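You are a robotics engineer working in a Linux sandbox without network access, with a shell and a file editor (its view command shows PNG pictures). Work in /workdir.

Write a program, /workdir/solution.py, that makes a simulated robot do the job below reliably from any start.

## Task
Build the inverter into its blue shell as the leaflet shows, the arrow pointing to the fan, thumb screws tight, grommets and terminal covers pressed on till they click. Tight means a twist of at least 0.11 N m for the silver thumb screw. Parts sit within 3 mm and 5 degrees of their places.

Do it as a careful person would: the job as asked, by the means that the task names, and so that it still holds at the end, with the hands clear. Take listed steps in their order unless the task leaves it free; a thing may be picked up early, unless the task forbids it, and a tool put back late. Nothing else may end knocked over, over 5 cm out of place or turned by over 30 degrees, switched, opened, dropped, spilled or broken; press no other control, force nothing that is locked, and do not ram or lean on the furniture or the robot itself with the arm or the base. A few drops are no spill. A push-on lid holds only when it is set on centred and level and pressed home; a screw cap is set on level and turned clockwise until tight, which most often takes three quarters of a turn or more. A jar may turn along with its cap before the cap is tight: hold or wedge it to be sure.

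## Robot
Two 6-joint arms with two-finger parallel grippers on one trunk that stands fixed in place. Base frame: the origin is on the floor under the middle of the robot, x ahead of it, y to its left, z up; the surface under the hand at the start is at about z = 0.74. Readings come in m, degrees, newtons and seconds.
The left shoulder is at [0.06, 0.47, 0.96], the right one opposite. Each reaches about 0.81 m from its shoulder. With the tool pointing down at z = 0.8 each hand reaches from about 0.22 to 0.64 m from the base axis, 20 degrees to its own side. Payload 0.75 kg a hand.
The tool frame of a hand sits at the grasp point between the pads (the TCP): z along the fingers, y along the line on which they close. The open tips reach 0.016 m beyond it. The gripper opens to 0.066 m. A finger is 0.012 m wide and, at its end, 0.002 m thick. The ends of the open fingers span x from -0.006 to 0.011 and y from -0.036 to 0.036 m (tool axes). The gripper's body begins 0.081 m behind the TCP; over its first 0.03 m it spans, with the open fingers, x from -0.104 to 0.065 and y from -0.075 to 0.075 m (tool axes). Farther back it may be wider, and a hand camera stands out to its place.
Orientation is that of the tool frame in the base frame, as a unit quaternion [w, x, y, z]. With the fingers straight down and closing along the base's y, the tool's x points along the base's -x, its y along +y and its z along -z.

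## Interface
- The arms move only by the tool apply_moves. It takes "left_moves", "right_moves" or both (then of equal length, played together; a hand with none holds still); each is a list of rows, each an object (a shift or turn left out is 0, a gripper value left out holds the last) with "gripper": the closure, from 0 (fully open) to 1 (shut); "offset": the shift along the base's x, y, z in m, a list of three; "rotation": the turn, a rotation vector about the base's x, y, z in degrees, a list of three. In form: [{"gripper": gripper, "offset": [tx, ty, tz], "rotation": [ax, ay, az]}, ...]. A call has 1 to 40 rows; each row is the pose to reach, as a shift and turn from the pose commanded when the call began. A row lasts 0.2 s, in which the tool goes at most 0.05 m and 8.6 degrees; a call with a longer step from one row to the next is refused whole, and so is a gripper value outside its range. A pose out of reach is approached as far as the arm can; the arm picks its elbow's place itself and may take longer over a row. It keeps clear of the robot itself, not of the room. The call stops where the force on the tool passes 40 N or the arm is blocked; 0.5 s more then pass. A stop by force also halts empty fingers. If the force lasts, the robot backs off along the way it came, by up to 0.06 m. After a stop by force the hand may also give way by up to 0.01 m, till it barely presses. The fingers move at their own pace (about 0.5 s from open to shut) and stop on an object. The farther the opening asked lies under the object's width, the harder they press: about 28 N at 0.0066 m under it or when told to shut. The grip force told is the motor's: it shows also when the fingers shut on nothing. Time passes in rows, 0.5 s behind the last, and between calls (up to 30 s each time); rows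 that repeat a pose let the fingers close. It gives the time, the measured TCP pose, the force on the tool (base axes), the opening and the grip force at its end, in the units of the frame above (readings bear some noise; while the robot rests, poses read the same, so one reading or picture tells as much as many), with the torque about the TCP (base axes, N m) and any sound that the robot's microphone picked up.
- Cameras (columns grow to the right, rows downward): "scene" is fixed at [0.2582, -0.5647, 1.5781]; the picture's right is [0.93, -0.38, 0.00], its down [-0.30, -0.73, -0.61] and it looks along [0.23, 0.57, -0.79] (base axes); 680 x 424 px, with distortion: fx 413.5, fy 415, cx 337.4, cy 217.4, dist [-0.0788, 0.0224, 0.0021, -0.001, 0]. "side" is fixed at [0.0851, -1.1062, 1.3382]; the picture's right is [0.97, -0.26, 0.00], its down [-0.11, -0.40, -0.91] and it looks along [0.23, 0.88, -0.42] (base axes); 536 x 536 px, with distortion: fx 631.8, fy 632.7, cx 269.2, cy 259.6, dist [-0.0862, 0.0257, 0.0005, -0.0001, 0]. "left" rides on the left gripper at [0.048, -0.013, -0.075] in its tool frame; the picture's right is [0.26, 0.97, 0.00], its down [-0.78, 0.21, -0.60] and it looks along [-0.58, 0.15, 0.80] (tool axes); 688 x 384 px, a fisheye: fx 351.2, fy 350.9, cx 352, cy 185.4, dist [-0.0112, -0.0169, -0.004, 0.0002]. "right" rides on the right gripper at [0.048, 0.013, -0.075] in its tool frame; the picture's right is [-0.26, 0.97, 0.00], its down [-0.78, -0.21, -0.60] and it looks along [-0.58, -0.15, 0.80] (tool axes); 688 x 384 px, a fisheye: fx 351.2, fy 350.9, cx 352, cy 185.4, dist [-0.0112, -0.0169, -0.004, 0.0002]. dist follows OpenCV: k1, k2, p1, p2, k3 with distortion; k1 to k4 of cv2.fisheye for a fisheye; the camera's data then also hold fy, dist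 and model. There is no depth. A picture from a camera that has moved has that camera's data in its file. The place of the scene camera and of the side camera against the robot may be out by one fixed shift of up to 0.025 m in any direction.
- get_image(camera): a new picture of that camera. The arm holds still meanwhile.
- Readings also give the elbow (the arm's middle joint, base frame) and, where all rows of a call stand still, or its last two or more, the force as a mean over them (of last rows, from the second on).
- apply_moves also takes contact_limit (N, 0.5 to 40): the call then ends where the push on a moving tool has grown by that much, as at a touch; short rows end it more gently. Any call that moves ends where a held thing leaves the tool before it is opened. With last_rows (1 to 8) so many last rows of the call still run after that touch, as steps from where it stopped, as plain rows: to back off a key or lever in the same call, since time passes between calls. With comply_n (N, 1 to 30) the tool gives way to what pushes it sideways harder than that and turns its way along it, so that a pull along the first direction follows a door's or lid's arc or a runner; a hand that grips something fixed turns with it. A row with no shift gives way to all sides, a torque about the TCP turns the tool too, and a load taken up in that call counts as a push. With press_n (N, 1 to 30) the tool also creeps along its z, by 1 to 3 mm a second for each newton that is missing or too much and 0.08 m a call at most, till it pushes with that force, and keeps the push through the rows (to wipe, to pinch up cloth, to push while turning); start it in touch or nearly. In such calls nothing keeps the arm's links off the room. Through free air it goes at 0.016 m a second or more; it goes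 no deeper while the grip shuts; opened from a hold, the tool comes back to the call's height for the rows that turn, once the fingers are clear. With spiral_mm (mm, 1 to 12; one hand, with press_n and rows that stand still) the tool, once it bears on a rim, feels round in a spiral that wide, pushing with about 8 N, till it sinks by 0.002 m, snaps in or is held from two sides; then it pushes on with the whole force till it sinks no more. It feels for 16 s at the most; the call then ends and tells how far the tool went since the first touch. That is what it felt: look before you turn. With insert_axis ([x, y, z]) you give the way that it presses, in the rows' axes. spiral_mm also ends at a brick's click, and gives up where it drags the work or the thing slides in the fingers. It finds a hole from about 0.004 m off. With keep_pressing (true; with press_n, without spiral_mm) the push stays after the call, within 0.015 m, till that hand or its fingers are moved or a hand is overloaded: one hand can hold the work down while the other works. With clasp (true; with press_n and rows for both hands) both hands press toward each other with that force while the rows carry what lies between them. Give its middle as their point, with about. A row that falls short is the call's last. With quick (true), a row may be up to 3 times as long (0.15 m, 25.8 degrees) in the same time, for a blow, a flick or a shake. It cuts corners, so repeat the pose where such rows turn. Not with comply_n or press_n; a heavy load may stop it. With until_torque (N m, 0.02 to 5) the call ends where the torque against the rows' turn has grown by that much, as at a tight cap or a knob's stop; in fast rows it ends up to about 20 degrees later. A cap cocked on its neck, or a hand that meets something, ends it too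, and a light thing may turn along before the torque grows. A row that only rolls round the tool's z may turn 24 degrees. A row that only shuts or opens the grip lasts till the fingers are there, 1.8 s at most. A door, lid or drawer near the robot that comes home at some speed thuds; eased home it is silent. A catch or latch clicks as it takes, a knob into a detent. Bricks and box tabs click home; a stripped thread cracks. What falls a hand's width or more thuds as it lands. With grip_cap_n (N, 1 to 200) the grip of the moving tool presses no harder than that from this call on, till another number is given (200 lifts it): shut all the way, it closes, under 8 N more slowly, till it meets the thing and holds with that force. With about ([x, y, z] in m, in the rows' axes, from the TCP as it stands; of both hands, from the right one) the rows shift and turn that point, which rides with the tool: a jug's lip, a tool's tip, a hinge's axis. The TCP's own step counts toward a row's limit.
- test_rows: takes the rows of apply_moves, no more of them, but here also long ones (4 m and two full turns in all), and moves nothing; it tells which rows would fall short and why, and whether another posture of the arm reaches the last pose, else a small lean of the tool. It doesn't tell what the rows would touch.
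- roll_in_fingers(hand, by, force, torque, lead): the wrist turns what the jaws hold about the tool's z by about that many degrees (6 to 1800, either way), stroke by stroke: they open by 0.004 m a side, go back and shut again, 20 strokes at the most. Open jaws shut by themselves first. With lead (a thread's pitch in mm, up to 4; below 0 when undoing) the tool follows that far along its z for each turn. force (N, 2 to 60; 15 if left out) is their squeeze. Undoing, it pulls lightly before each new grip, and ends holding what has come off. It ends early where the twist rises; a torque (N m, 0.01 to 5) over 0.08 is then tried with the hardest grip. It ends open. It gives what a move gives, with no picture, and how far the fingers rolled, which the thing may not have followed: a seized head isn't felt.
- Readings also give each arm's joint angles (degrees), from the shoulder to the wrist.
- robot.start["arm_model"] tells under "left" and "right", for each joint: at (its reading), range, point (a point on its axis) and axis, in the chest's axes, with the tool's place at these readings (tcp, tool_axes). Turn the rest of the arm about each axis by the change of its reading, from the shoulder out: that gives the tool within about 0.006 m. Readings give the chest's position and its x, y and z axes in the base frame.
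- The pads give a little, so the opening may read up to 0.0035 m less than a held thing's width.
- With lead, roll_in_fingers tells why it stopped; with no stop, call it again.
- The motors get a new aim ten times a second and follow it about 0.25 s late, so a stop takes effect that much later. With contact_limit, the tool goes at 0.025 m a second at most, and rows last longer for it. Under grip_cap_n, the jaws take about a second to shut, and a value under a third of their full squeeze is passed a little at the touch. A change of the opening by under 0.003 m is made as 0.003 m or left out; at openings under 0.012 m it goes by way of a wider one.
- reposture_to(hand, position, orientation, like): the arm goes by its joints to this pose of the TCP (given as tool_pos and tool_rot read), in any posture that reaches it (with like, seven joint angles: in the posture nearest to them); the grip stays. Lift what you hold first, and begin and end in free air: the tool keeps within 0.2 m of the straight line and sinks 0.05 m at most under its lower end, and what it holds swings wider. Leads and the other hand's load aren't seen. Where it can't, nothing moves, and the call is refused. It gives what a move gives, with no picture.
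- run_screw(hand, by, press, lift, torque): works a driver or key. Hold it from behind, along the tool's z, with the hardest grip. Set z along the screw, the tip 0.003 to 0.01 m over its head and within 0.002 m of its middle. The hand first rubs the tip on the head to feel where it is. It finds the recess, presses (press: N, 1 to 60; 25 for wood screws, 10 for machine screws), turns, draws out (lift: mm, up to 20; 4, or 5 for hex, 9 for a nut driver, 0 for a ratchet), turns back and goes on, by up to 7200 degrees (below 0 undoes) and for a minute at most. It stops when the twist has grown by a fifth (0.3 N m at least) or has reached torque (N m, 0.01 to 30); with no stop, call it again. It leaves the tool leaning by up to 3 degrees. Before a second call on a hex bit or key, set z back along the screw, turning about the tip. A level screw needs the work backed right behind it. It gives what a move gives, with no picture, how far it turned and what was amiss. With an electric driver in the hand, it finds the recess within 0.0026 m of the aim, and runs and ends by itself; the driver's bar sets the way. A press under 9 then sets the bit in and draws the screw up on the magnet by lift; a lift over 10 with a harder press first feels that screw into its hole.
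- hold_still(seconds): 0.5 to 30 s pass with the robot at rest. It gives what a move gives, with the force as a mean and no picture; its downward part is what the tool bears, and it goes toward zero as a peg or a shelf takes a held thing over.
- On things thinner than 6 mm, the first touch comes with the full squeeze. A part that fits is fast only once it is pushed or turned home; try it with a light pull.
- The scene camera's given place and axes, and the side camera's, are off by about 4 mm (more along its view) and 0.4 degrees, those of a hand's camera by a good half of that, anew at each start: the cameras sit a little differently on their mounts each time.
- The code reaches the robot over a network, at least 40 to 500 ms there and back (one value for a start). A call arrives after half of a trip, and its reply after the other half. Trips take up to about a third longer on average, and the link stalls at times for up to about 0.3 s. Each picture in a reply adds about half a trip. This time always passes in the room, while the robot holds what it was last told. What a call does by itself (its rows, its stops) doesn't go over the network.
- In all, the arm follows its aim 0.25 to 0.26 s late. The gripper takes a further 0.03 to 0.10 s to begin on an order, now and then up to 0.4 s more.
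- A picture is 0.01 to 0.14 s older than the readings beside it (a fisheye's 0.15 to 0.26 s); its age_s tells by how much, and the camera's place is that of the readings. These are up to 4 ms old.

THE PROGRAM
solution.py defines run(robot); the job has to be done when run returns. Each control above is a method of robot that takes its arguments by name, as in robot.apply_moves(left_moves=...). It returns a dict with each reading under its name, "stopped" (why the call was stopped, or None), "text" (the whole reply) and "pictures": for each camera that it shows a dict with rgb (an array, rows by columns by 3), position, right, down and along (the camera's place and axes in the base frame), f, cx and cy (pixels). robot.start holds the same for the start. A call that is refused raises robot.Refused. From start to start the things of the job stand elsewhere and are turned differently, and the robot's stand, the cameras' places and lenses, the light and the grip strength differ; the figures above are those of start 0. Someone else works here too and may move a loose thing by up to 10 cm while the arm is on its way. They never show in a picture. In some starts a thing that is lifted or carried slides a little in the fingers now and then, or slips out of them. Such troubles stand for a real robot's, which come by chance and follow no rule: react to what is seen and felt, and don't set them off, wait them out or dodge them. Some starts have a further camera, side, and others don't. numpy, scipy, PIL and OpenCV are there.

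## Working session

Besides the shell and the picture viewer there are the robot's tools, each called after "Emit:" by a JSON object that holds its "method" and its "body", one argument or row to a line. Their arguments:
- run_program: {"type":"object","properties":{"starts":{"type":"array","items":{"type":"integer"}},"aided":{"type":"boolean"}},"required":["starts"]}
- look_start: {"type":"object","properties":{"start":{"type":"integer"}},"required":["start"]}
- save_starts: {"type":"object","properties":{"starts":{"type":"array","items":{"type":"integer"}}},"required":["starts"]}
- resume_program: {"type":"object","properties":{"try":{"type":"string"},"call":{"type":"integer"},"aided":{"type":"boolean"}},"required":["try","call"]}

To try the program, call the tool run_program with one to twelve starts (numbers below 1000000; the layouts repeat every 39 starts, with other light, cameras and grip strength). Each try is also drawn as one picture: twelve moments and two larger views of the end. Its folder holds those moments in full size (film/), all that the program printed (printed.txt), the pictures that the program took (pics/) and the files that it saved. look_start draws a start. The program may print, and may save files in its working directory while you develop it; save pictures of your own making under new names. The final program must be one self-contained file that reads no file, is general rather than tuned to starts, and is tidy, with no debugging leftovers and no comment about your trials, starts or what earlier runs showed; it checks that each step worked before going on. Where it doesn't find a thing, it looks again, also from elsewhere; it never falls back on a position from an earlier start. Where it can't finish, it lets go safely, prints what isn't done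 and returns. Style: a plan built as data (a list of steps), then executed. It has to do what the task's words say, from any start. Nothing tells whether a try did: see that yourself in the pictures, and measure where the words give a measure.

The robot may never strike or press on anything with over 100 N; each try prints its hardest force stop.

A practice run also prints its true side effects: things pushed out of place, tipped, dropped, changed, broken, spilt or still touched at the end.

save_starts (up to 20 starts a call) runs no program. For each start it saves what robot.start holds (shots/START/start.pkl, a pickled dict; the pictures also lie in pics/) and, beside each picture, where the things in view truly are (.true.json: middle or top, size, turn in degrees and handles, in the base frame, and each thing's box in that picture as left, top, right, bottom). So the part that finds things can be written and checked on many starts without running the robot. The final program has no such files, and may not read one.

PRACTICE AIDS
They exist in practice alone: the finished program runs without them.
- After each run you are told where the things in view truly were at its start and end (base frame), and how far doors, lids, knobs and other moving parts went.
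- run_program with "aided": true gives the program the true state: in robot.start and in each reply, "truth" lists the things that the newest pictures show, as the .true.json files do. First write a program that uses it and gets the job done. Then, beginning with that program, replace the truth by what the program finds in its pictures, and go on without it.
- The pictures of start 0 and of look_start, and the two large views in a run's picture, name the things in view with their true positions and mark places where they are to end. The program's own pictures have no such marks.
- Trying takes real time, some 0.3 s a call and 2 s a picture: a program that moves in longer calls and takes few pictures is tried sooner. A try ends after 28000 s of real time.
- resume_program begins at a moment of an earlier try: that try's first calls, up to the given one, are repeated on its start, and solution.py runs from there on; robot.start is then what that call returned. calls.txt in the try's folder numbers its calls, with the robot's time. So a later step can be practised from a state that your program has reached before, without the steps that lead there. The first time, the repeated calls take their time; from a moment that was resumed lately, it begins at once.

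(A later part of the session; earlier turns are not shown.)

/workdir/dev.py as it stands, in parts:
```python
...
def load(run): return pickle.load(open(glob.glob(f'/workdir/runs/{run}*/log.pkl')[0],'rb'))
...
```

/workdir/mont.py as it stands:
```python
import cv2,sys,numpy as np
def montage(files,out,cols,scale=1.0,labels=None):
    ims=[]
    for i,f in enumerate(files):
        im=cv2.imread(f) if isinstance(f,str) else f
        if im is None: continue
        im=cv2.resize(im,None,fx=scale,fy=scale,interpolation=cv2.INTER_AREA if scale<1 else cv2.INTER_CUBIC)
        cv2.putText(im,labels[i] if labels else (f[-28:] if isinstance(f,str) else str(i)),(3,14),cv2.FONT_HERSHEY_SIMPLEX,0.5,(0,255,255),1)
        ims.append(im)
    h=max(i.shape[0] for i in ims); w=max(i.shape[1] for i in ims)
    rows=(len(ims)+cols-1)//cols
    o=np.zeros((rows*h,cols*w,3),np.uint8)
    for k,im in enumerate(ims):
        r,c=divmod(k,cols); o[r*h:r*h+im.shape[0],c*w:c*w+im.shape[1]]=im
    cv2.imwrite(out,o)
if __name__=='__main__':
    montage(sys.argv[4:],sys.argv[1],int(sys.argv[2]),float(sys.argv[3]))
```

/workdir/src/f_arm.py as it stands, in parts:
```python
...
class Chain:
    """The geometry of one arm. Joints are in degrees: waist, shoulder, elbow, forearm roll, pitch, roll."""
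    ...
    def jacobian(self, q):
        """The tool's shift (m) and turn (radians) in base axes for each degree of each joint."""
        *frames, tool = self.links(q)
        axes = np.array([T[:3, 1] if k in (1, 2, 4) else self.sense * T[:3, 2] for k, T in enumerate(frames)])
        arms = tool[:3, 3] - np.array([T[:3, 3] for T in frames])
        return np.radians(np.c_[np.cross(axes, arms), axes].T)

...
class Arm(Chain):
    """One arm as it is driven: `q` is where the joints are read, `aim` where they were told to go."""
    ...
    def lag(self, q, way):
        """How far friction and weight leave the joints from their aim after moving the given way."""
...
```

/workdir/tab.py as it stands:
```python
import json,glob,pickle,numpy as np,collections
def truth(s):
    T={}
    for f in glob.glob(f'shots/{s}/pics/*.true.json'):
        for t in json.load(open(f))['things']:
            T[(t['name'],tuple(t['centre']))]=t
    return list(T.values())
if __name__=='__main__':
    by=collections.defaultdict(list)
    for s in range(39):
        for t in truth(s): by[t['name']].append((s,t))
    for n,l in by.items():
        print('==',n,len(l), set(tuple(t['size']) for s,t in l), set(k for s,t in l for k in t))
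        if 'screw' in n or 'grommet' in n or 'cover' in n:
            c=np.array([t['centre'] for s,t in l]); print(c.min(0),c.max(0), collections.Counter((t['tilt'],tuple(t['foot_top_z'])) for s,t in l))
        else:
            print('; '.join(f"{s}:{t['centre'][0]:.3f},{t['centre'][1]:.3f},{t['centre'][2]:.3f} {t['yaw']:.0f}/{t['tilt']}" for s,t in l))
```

View /workdir/v/a.png

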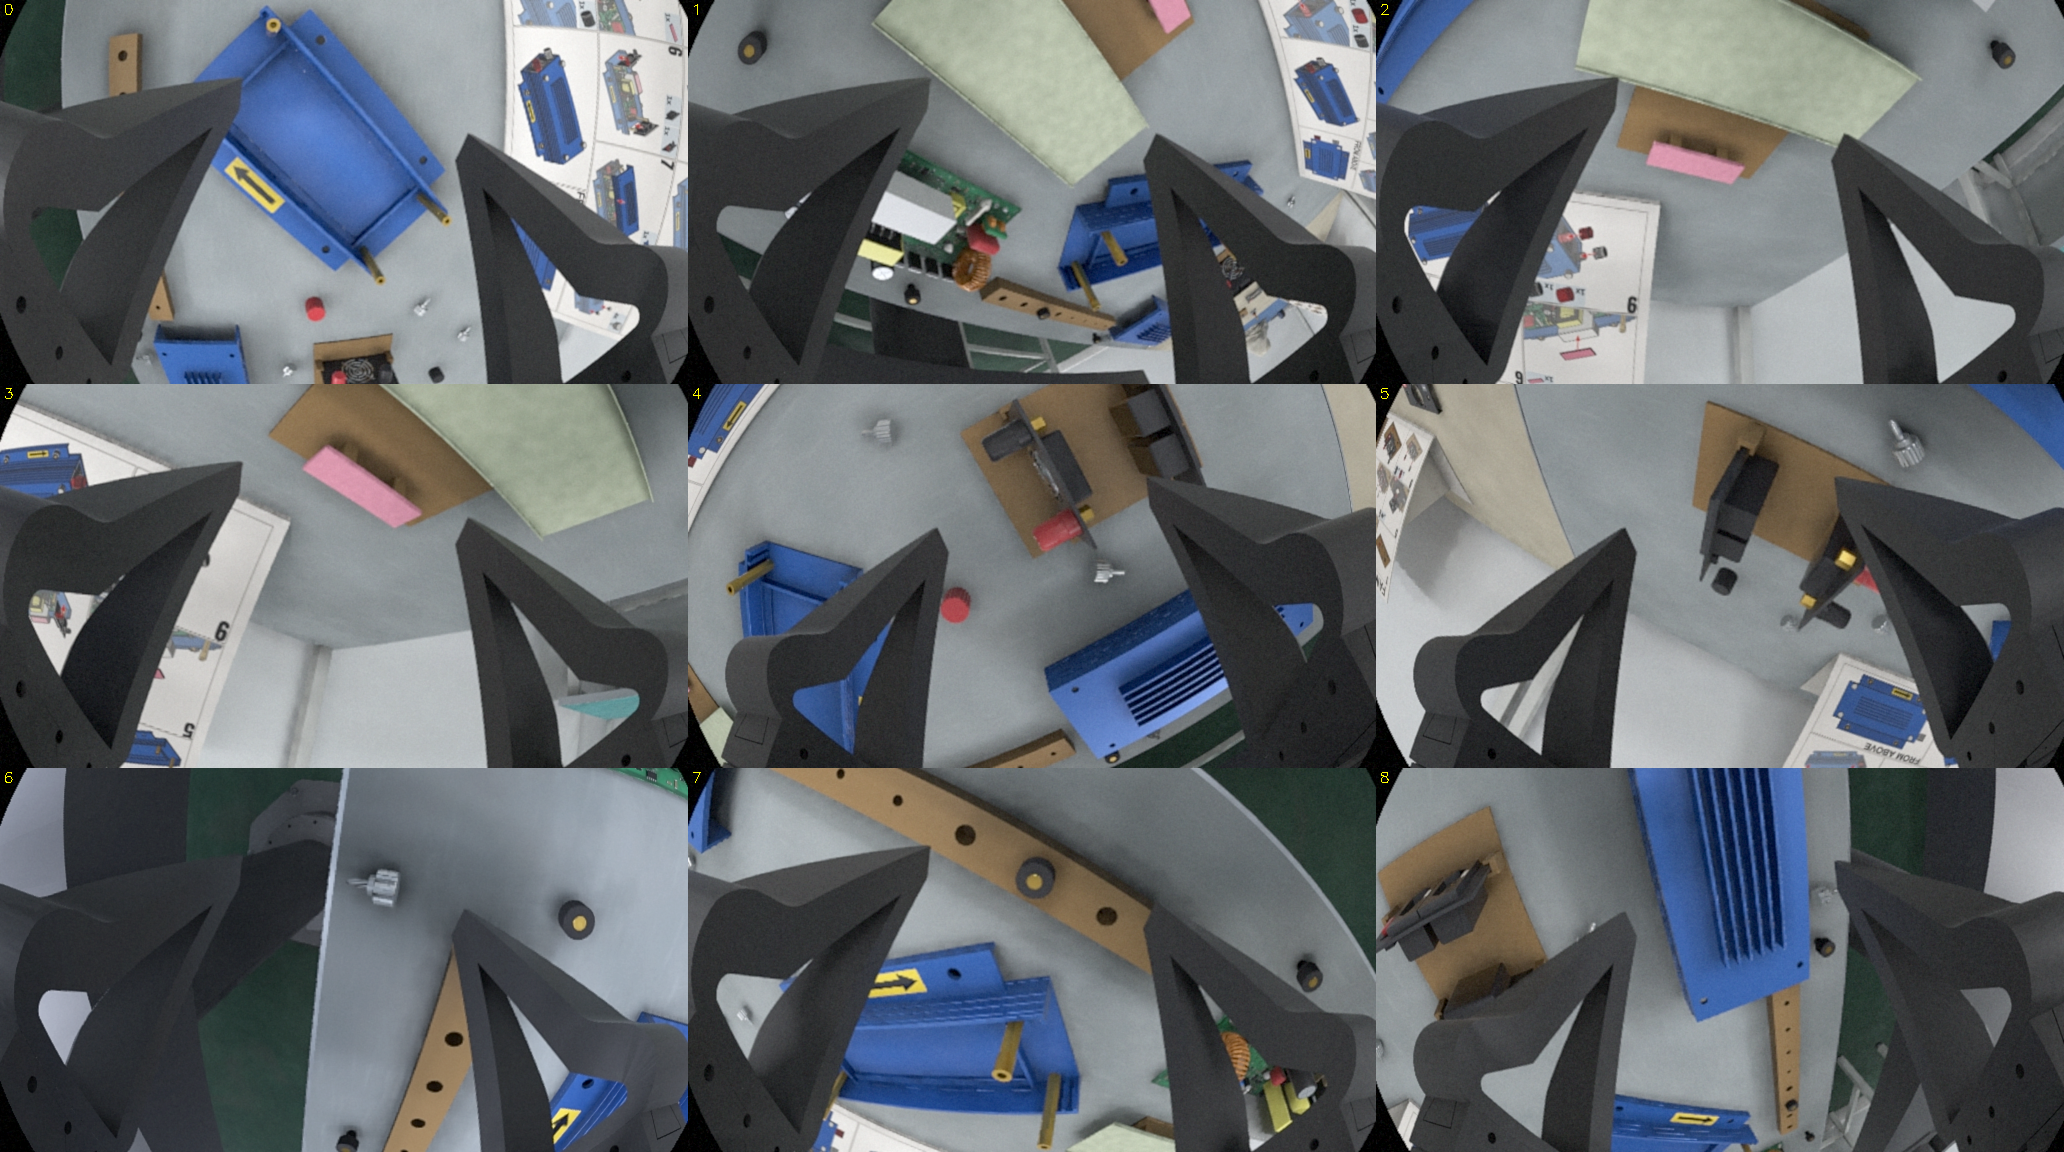

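```bash
cd /workdir && python tab.py | cut -c1-1500
```

```text
== blue lower shell 39 {(0.236, 0.144, 0.059)} {'size', 'foot_top_z', 'yaw', 'box', 'name', 'centre', 'tilt'}
0:0.477,0.053,0.769 -45/0; 1:0.457,0.060,0.769 -118/0; 2:0.554,0.019,0.769 97/0; 3:0.501,0.026,0.769 30/0; 4:0.510,0.120,0.769 -90/0; 5:0.501,0.066,0.769 144/0; 6:0.440,0.129,0.769 87/0; 7:0.456,-0.053,0.769 -83/0; 8:0.460,0.020,0.769 -90/0; 9:0.410,-0.030,0.769 -90/0; 10:0.599,0.058,0.769 -174/0; 11:0.496,0.054,0.769 -76/0; 12:0.410,-0.030,0.769 -90/0; 13:0.555,0.084,0.769 4/0; 14:0.488,-0.052,0.769 -85/0; 15:0.446,0.021,0.769 -25/0; 16:0.410,-0.030,0.769 -90/0; 17:0.595,0.055,0.769 119/0; 18:0.490,0.008,0.769 -98/0; 19:0.400,0.122,0.769 87/0; 20:0.410,-0.030,0.769 -90/0; 21:0.440,0.165,0.769 -78/0; 22:0.485,0.052,0.769 -133/0; 23:0.457,0.004,0.769 94/0; 24:0.430,0.047,0.769 -95/0; 25:0.480,0.137,0.769 -88/0; 26:0.444,0.123,0.769 80/0; 27:0.388,-0.063,0.769 91/0; 28:0.415,0.039,0.769 -97/0; 29:0.513,0.099,0.769 171/0; 30:0.452,-0.087,0.769 91/0; 31:0.456,0.003,0.769 -89/0; 32:0.456,-0.016,0.769 -82/0; 33:0.458,0.066,0.769 176/0; 34:0.519,0.043,0.769 -93/0; 35:0.460,0.020,0.769 -90/0; 36:0.460,0.120,0.769 -90/0; 37:0.543,0.157,0.769 74/0; 38:0.469,0.002,0.769 -89/0
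== pale green insulating liner 39 {(0.167, 0.068, 0.004)} {'size', 'foot_top_z', 'yaw', 'box', 'name', 'centre', 'tilt'}
0:0.475,0.295,0.758 -90/0; 1:0.425,0.345,0.758 -90/0; 2:0.475,0.295,0.758 -90/0; 3:0.475,0.295,0.758 -90/0; 4:0.525,0.395,0.758 -90/0; 5:0.475,0.295,0.758 -90/0; 6:0.475,0.395,0.758 -90/0; 7:0.425,0.245,0.758 -90/0; 8:0.475,0.295,0.758 -90/0; 9:0.425,0.245,0.758 -90/0; 10:0.575,0.295,0.758 -90/0; 11:0.475,0.295,0.758 -90/0; 12:0.425,0.245,0.758 -90/0; 13:0.525,0.345,0.758 -90/0; 14:0.475,0.245,0.758 -90/0; 15:0.425,0.245,0.758 -90/0; 16:0.425,0.245,0.758 -90/0; 17:0.575,0.295,0.758 -90/0; 18:0.425,0.245,0.758 -90/0; 19:0.425,0.395,0.758 -90/0; 20:0.425,0.245,0.758 -90/0; 21:0.425,0.395,0.758 -90/0; 22:0.475,0.295,0.758 -90/0; 23:0.425,0.245,0.758 -90/0; 24:0.425,0.345,0.758 -90/0; 25:0.525,0.395,0.758 -90/0; 26:0.475,0.395,0.758 -90/0; 27:0.425,0.245,0.758 -90/0; 28:0.425,0.345,0.758 -90/0; 29:0.525,0.395,0.758 -90/0; 30:0.475,0.195,0.758 -90/0; 31:0.475,0.295,0.758 -90/0; 32:0.475,0.245,0.758 -90/0; 33:0.425,0.345,0.758 -90/0; 34:0.525,0.295,0.758 -90/0; 35:0.475,0.295,0.758 -90/0; 36:0.475,0.395,0.758 -90/0; 37:0.525,0.445,0.758 -90/0; 38:0.475,0.295,0.758 -90/0
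== tested circuit board 39 {(0.082, 0.168, 0.048)} {'size', 'foot_top_z', 'yaw', 'box', 'name', 'centre', 'tilt'}
0:0.352,0.290,0.764 5/0; 1:0.269,0.406,0.764 167/0; 2:0.331,0.354,0.764 179/0; 3:0.325,0.265,0.764 -176/0; 4:0.426,0.392,0.764 -1/0; 5:0.336,0.376,0.764 -91/0; 6:0.350,0.469,0.764 6/0; 7:0.293,0.294,0.764 2/0; 8:0.360,0.331,0.764 -172/0; 9:0.295,0.281,0.764 3/0; 10:0.423,0.337,0.764 1/0; 11:0.322,0.281,0.764 -88/0; 12:0.270,0.278,0.764 16/0; 13:0.397,0.397,0.764 162/0; 14:0.337,0.293,0.764 -153/0; 15:0.298,0.286,0.764 -30/0; 16:0.275,0.313,0.764 -38/0; 17:0.423,0.301,0.764 82/0; 18:0.257,0.232,0.764 9/0; 19:0.260,0.408,0.764 3/0; 20:0.301,0.220,0.764 -176/0; 21:0.323,0.475,0.764 -3/0; 22:0.354,0.369,0.764 -1/0; 23:0.287,0.321,0.764 -176/0; 24:0.286,0.373,0.764 -87/0; 25:0.398,0.417,0.764 12/0; 26:0.362,0.389,0.764 -4/0; 27:0.298,0.236,0.764 -19/0; 28:0.295,0.365,0.764 -156/0; 29:0.412,0.441,0.764 4/0; 30:0.331,0.156,0.764 66/0; 31:0.341,0.390,0.764 -31/0; 32:0.331,0.294,0.764 -13/0; 33:0.274,0.311,0.764 -163/0; 34:0.420,0.407,0.764 -174/0; 35:0.321,0.357,0.764 -8/0; 36:0.321,0.434,0.764 164/0; 37:0.412,0.499,0.764 -1/0; 38:0.361,0.369,0.764 -11/0
== pink thermal pad 39 {(0.06, 0.02, 0.003)} {'size', 'foot_top_z', 'yaw', 'box', 'name', 'centre', 'tilt'}
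0:0.560,0.295,0.758 -90/0; 1:0.496,0.344,0.752 -93/48; 2:0.557,0.293,0.758 -86/0; 3:0.559,0.298,0.758 -78/0; 4:0.610,0.395,0.758 -90/0; 5:0.546,0.296,0.751 -92/46; 6:0.555,0.394,0.758 -90/0; 7:0.532,0.248,0.744 -91/166; 8:0.560,0.295,0.758 -90/0; 9:0.510,0.245,0.758 -90/0; 10:0.660,0.295,0.758 -90/0; 11:0.566,0.293,0.758 -89/0; 12:0.496,0.244,0.752 -94/49; 13:0.611,0.342,0.758 -83/0; 14:0.572,0.245,0.753 -91/90; 15:0.495,0.244,0.751 -87/45; 16:0.500,0.247,0.753 -90/68; 17:0.665,0.295,0.758 -95/0; 18:0.508,0.246,0.758 -86/0; 19:0.495,0.398,0.751 -86/47; 20:0.507,0.242,0.758 -92/0; 21:0.509,0.398,0.758 -93/0; 22:0.539,0.291,0.745 -94/0; 23:0.534,0.249,0.744 -88/168; 24:0.485,0.345,0.745 -92/180; 25:0.610,0.395,0.758 -90/0; 26:0.541,0.396,0.745 -93/0; 27:0.490,0.241,0.745 -88/0; 28:0.514,0.348,0.758 -86/0; 29:0.620,0.395,0.753 -90/64; 30:0.560,0.195,0.758 -90/0; 31:0.557,0.298,0.758 -91/0; 32:0.560,0.245,0.758 -90/0; 33:0.499,0.343,0.752 -89/59; 34:0.591,0.293,0.745 -86/0; 35:0.545,0.294,0.751 -86/45; 36:0.543,0.395,0.751 -86/41; 37:0.637,0.444,0.743 -88/170; 38:0.541,0.297,0.745 -95/0
== blue finned upper shell 39 {(0.236, 0.092, 0.042)} {'size', 'foot_top_z', 'yaw', 'box', 'name', 'centre', 'tilt'}
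0:0.344,-0.252,0.761 -90/0; 1:0.351,-0.376,0.761 -24/0; 2:0.367,-0.339,0.761 -88/0; 3:0.356,-0.426,0.761 63/0; 4:0.482,-0.355,0.761 5/0; 5:0.314,-0.268,0.761 -85/0; 6:0.310,-0.187,0.761 -88/0; 7:0.304,-0.389,0.761 107/0; 8:0.325,-0.260,0.761 -113/0; 9:0.302,-0.332,0.761 -84/0; 10:0.539,-0.449,0.761 -87/0; 11:0.373,-0.324,0.761 -90/0; 12:0.280,-0.358,0.761 101/0; 13:0.452,-0.268,0.761 97/0; 14:0.387,-0.463,0.761 -1/0; 15:0.292,-0.337,0.761 -89/0; 16:0.274,-0.387,0.761 -72/0; 17:0.430,-0.304,0.761 -81/0; 18:0.326,-0.417,0.761 79/0; 19:0.240,-0.248,0.761 88/0; 20:0.317,-0.399,0.761 -94/0; 21:0.303,-0.192,0.761 -86/0; 22:0.312,-0.266,0.761 83/0; 23:0.324,-0.321,0.761 -107/0; 24:0.324,-0.280,0.761 99/0; 25:0.379,-0.227,0.761 -104/0; 26:0.350,-0.175,0.761 -90/0; 27:0.343,-0.472,0.761 93/0; 28:0.325,-0.274,0.761 85/0; 29:0.404,-0.159,0.761 -87/0; 30:0.341,-0.415,0.761 -74/0; 31:0.295,-0.361,0.761 96/0; 32:0.394,-0.364,0.761 97/0; 33:0.307,-0.214,0.761 61/0; 34:0.383,-0.321,0.761 -95/0; 35:0.375,-0.330,0.761 -104/0; 36:0.398,-0.219,0.761 87/0; 37:0.368,-0.205,0.761 106/0; 38:0.372,-0.315,0.761 91/0
== black fan end 39 {(0.085, 0.055, 0.039)} {'size', 'foot_top_z', 'yaw', 'box', 'name', 'centre', 'tilt'}
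0:0.520,-0.199,0.771 180/88; 1:0.470,-0.149,0.771 180/88; 2:0.520,-0.198,0.771 -180/88; 3:0.520,-0.199,0.771 180/88; 4:0.570,-0.099,0.771 180/88; 5:0.520,-0.198,0.771 -180/88; 6:0.520,-0.099,0.771 180/88; 7:0.470,-0.248,0.771 -180/88; 8:0.520,-0.199,0.771 180/88; 9:0.470,-0.248,0.771 -180/88; 10:0.620,-0.199,0.771 180/88; 11:0.520,-0.198,0.771 -180/88; 12:0.470,-0.249,0.771 180/88; 13:0.570,-0.149,0.771 180/88; 14:0.520,-0.249,0.771 180/88; 15:0.470,-0.249,0.771 180/88; 16:0.470,-0.248,0.771 -180/88; 17:0.620,-0.199,0.771 180/88; 18:0.470,-0.248,0.771 -180/88; 19:0.470,-0.099,0.771 180/88; 20:0.470,-0.249,0.771 180/88; 21:0.470,-0.099,0.771 180/88; 22:0.520,-0.199,0.771 180/88; 23:0.470,-0.249,0.771 180/88; 24:0.470,-0.148,0.771 -180/88; 25:0.570,-0.099,0.771 180/88; 26:0.520,-0.098,0.771 -180/88; 27:0.470,-0.249,0.771 180/88; 28:0.470,-0.148,0.771 -180/88; 29:0.570,-0.099,0.771 180/88; 30:0.520,-0.298,0.771 -180/88; 31:0.520,-0.199,0.771 180/88; 32:0.520,-0.249,0.771 180/88; 33:0.470,-0.149,0.771 180/88; 34:0.570,-0.198,0.771 -180/88; 35:0.520,-0.199,0.771 180/88; 36:0.520,-0.099,0.771 180/88; 37:0.570,-0.049,0.771 180/88; 38:0.520,-0.198,0.771 -180/88
== black outlet end 39 {(0.085, 0.055, 0.024)} {'size', 'foot_top_z', 'yaw', 'box', 'name', 'centre', 'tilt'}
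0:0.520,-0.270,0.770 0/87; 1:0.470,-0.220,0.770 0/87; 2:0.520,-0.270,0.770 0/87; 3:0.520,-0.270,0.770 0/87; 4:0.570,-0.170,0.770 0/87; 5:0.520,-0.270,0.770 0/87; 6:0.520,-0.170,0.770 0/87; 7:0.470,-0.320,0.770 0/87; 8:0.520,-0.270,0.770 0/87; 9:0.470,-0.320,0.770 0/87; 10:0.620,-0.270,0.770 0/87; 11:0.520,-0.270,0.770 0/87; 12:0.470,-0.320,0.770 0/87; 13:0.570,-0.220,0.770 0/87; 14:0.520,-0.320,0.770 0/87; 15:0.470,-0.320,0.770 0/87; 16:0.470,-0.320,0.770 0/87; 17:0.620,-0.270,0.770 0/87; 18:0.470,-0.320,0.770 0/87; 19:0.470,-0.170,0.770 0/87; 20:0.470,-0.320,0.770 0/87; 21:0.470,-0.170,0.770 0/87; 22:0.520,-0.270,0.770 0/87; 23:0.470,-0.320,0.770 0/87; 24:0.470,-0.220,0.770 0/87; 25:0.570,-0.170,0.770 0/87; 26:0.520,-0.170,0.770 0/87; 27:0.470,-0.320,0.770 0/87; 28:0.470,-0.220,0.770 0/87; 29:0.570,-0.170,0.770 0/87; 30:0.520,-0.370,0.770 0/87; 31:0.520,-0.270,0.770 0/87; 32:0.520,-0.320,0.770 0/87; 33:0.470,-0.220,0.770 0/87; 34:0.570,-0.270,0.770 0/87; 35:0.520,-0.270,0.770 0/87; 36:0.520,-0.170,0.770 0/87; 37:0.570,-0.120,0.770 0/87; 38:0.520,-0.270,0.770 0/87
== black rubber grommet 156 {(0.015, 0.015, 0.017)} {'size', 'foot_top_z', 'yaw', 'box', 'name', 'centre', 'tilt'}
[ 0.198 -0.271  0.747] [0.675 0.456 0.754] Counter({(0, (0.74, 0.757)): 153, (0, (0.746, 0.763)): 1, (90, (0.738, 0.756)): 1, (62, (0.733, 0.76)): 1})
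== silver thumb screw 156 {(0.015, 0.015, 0.022)} {'size', 'foot_top_z', 'yaw', 'box', 'name', 'centre', 'tilt'}
[ 0.202 -0.449  0.747] [0.71  0.386 0.747] Counter({(90, (0.74, 0.755)): 155, (90, (0.738, 0.756)): 1})
== black terminal cover 39 {(0.019, 0.019, 0.019)} {'size', 'foot_top_z', 'yaw', 'box', 'name', 'centre', 'tilt'}
[ 0.263 -0.448  0.749] [ 0.777 -0.047  0.749] Counter({(0, (0.74, 0.759)): 39})
```

```bash
cd /workdir && python - <<'E'
from mont import *
montage([f'shots/{s}/pics/000_scene.png' for s in (1,2,3,5,7,9,12,16,20,24,30,36)],'v/a.png',3,1.0)
E
```

```text
(no output)
```

View /workdir/v/a.png

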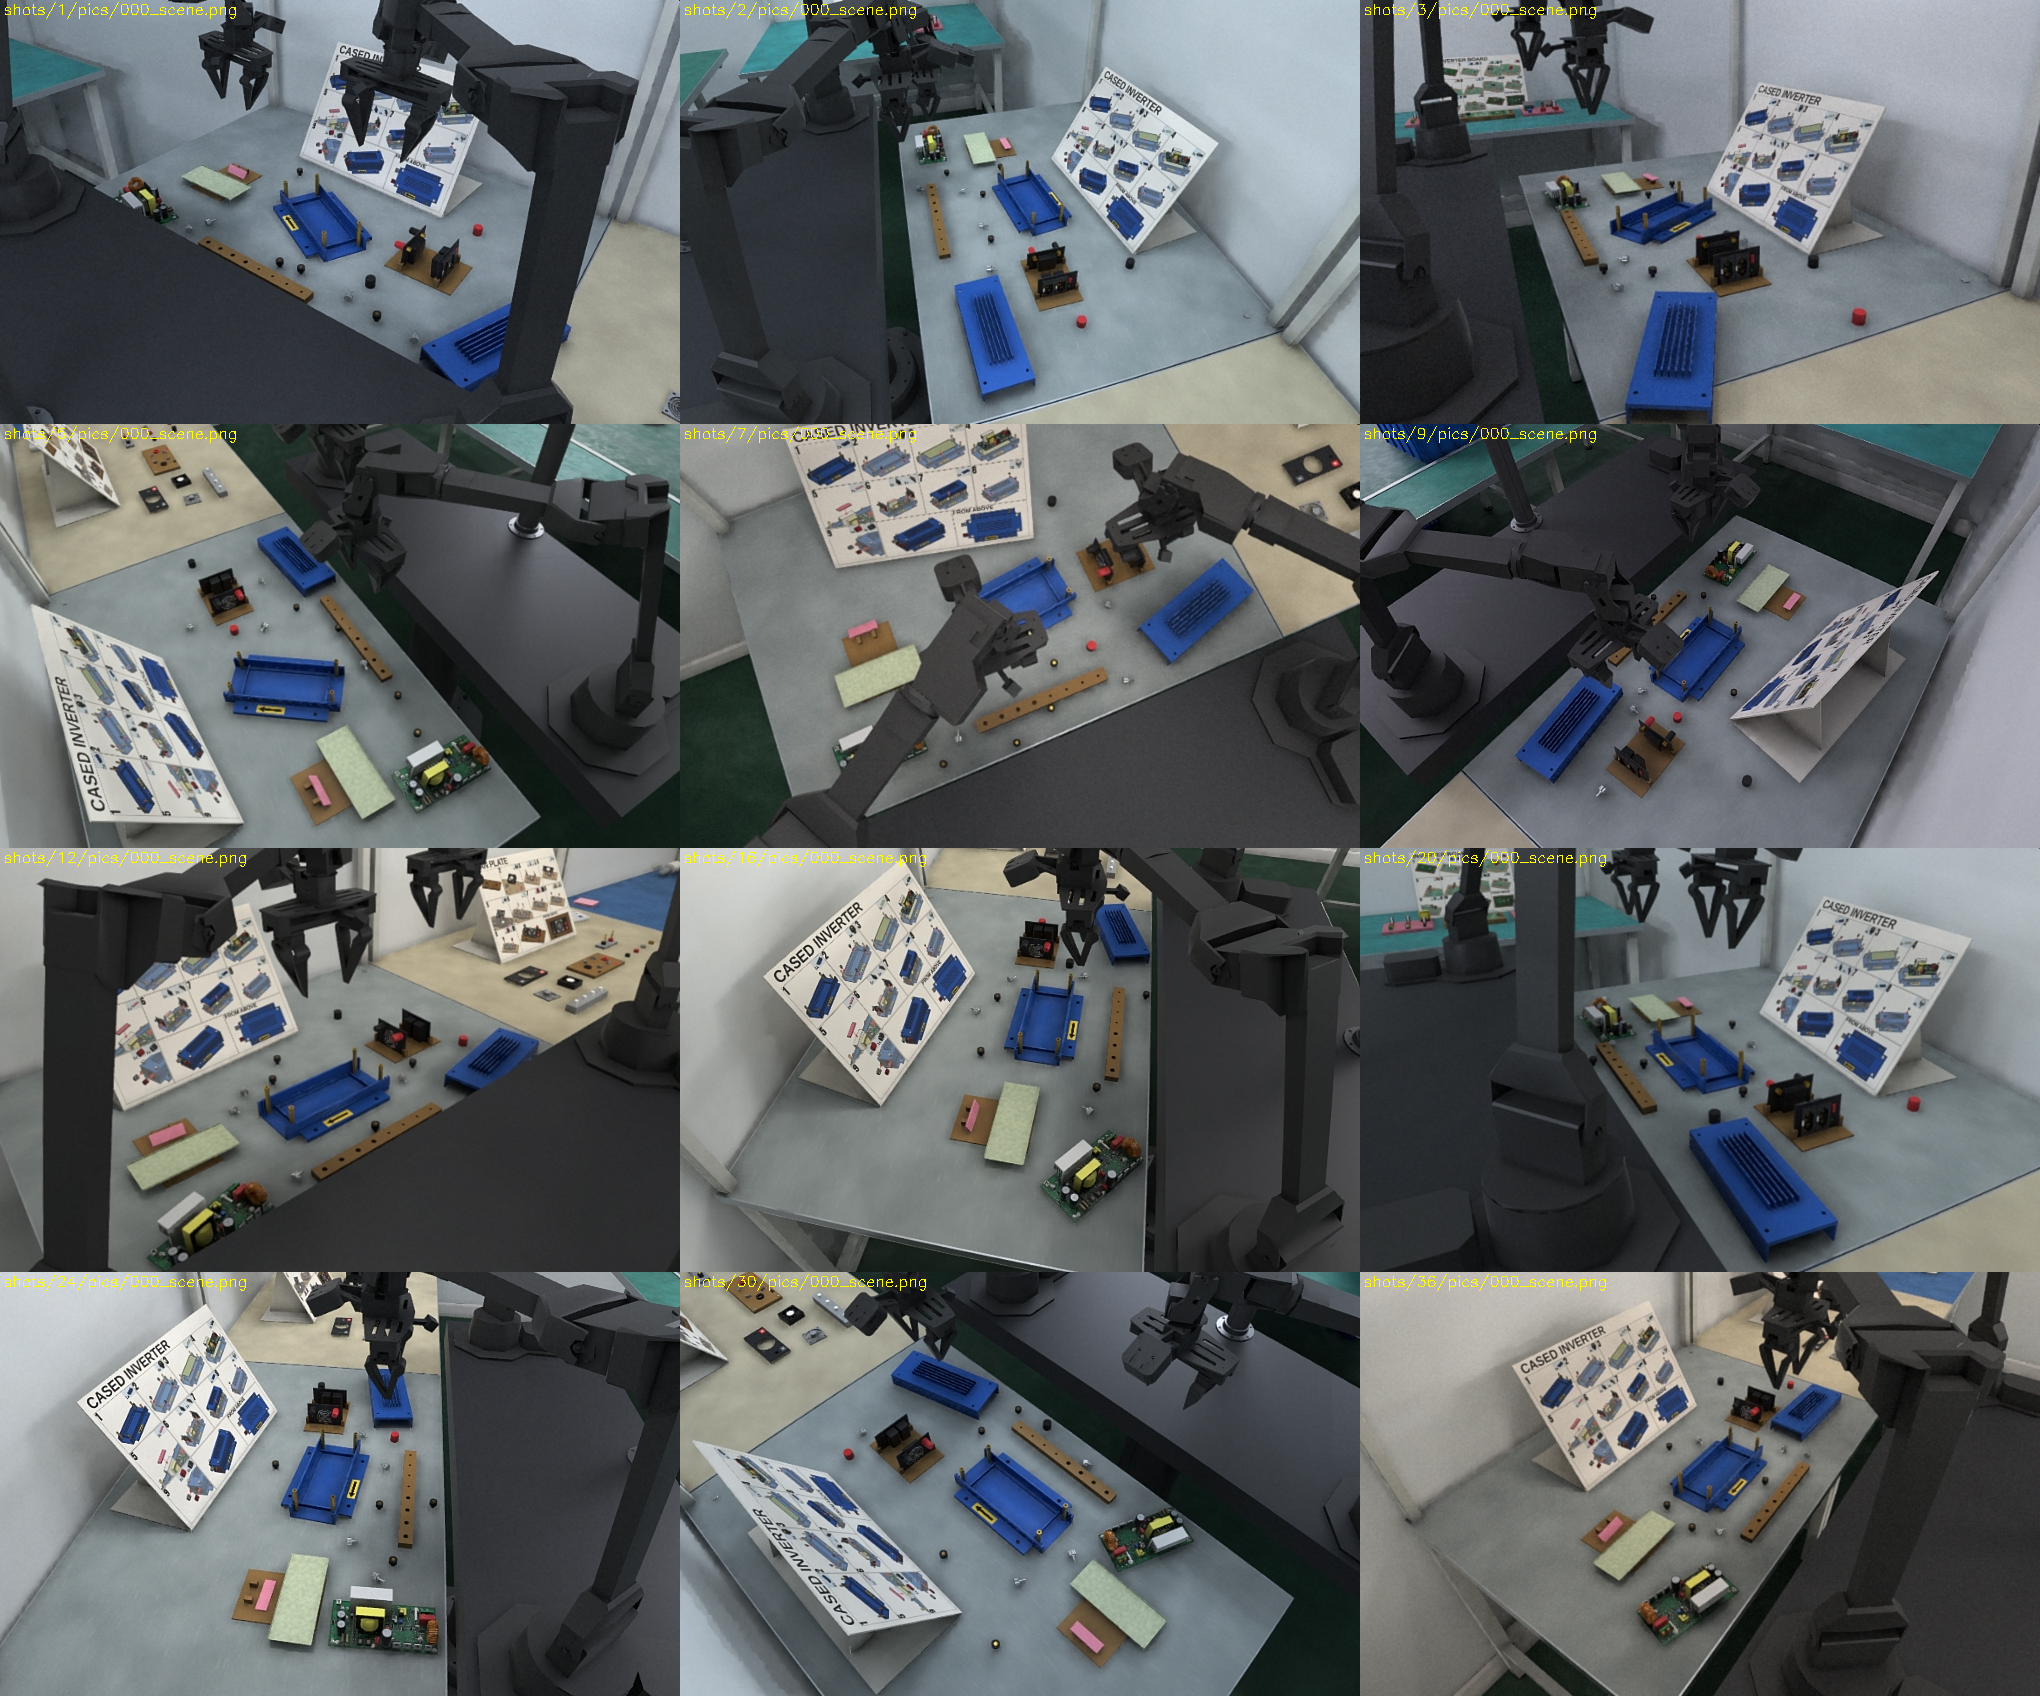

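```bash
cd /workdir && python - <<'E'
from dev import *
K=np.array([2.4,4.6,4.0,0.7,2.3,0.15])
rows=[]
for run in ('008_start8','008_start15','009_start8','009_start16','010_start0','010_start8','010_start15'):
    for l in load(run):
        if 'aim' not in l or 'r' not in l: continue
        h=l.get('h','left'); r=l['r']
        if l.get('tag')=='press' and run[:3]=='008': continue
        c=Chain(h); q=l['q']; W=np.r_[r[h+'_contact_force'],r[h+'_moment']]
        tau=np.degrees(c.jacobian(q)).T@W
        sag=Arm.lag(c,q,np.zeros(6))
        rows.append(np.r_[q-l['aim']-sag,tau,l.get('tag')=='press',q])
R=np.array(rows); print(len(R))
for j in range(6):
    A=np.c_[R[:,6+j],np.ones(len(R))]; b=R[:,j]; k=np.linalg.lstsq(A,b,rcond=None)[0]; res=b-A@k
    print(j,'K',1/k[0],'off',k[1],'sd raw',b.std(),'res',res.std(),np.percentile(np.abs(res),[50,90,99]))
l=load('010_start0')[5]; print(l['r']['text'])
E
sed -n 1,5p runs/010_start0/calls.txt | cut -c1-300
```

```text
807
0 K 5.1757086452216345 off 0.02353852657791247 sd raw 0.18275015180338147 res 0.16053628824850025 [0.11 0.26 0.42]
1 K 4.173319822631743 off -0.5747441542692744 sd raw 1.4397416054758472 res 1.2562222960712697 [0.79 1.92 2.43]
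2 K 7.51165475706829 off -0.053462809595628595 sd raw 0.5305820946669122 res 0.40455976016279255 [0.24 0.55 1.05]
3 K -8.044630963020914 off -0.021680187413332948 sd raw 0.39334924661481135 res 0.3927559042287213 [0.18 0.4  0.95]
4 K -15.99796988118186 off 0.2995073306295462 sd raw 0.6760375202970741 res 0.6681192468763514 [0.19 0.55 1.48]
5 K 1.145190295320954 off 0.05833534427038343 sd raw 0.6147868304188343 res 0.6137891187894494 [0.19 0.48 0.88]
time: 28.0
left_tool_pos: [0.522, 0.3517, 0.8331]
left_tool_rot: [0.164, 0.941, 0.177, -0.238]
left_contact_force: [4.5, -1.0, 2.3]
left_moment: [-0.07, 0.2, -0.07]
left_finger_gap: 0.066
left_grasp_force: 0.0
left_joint angles: [4.2, 48.5, 0.0, 64.1, 24.9, 90.7, -159.4]
left_elbow: [0.323, 0.451, 1.114]
right_tool_pos: [0.2979, -0.4498, 1.0002]
right_tool_rot: [0.003, -0.042, 0.999, 0.002]
right_contact_force: [1.9, 0.8, -0.5]
right_moment: [-0.02, 0.01, -0.02]
right_finger_gap: 0.066
right_grasp_force: 0.0
right_joint angles: [4.7, -21.9, 0.0, 123.5, 0.2, 78.0, -0.3]
right_elbow: [0.0029, -0.4751, 1.2609]
left joints allow a turn about the tool's z of: [10.0, -330.0]
chest position: [-0.0, 0.0001, 0.9602]
chest axes: [[1.0, 0.0, 0.0], [0.0, 1.0, 0.0], [0.0, 0.0, 1.0]]
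1 2.1 s reposture_to
2 3.8 s reposture_to
3 6.2 s reposture_to
4 6.4 s get_image
5 8.3 s reposture_to
```

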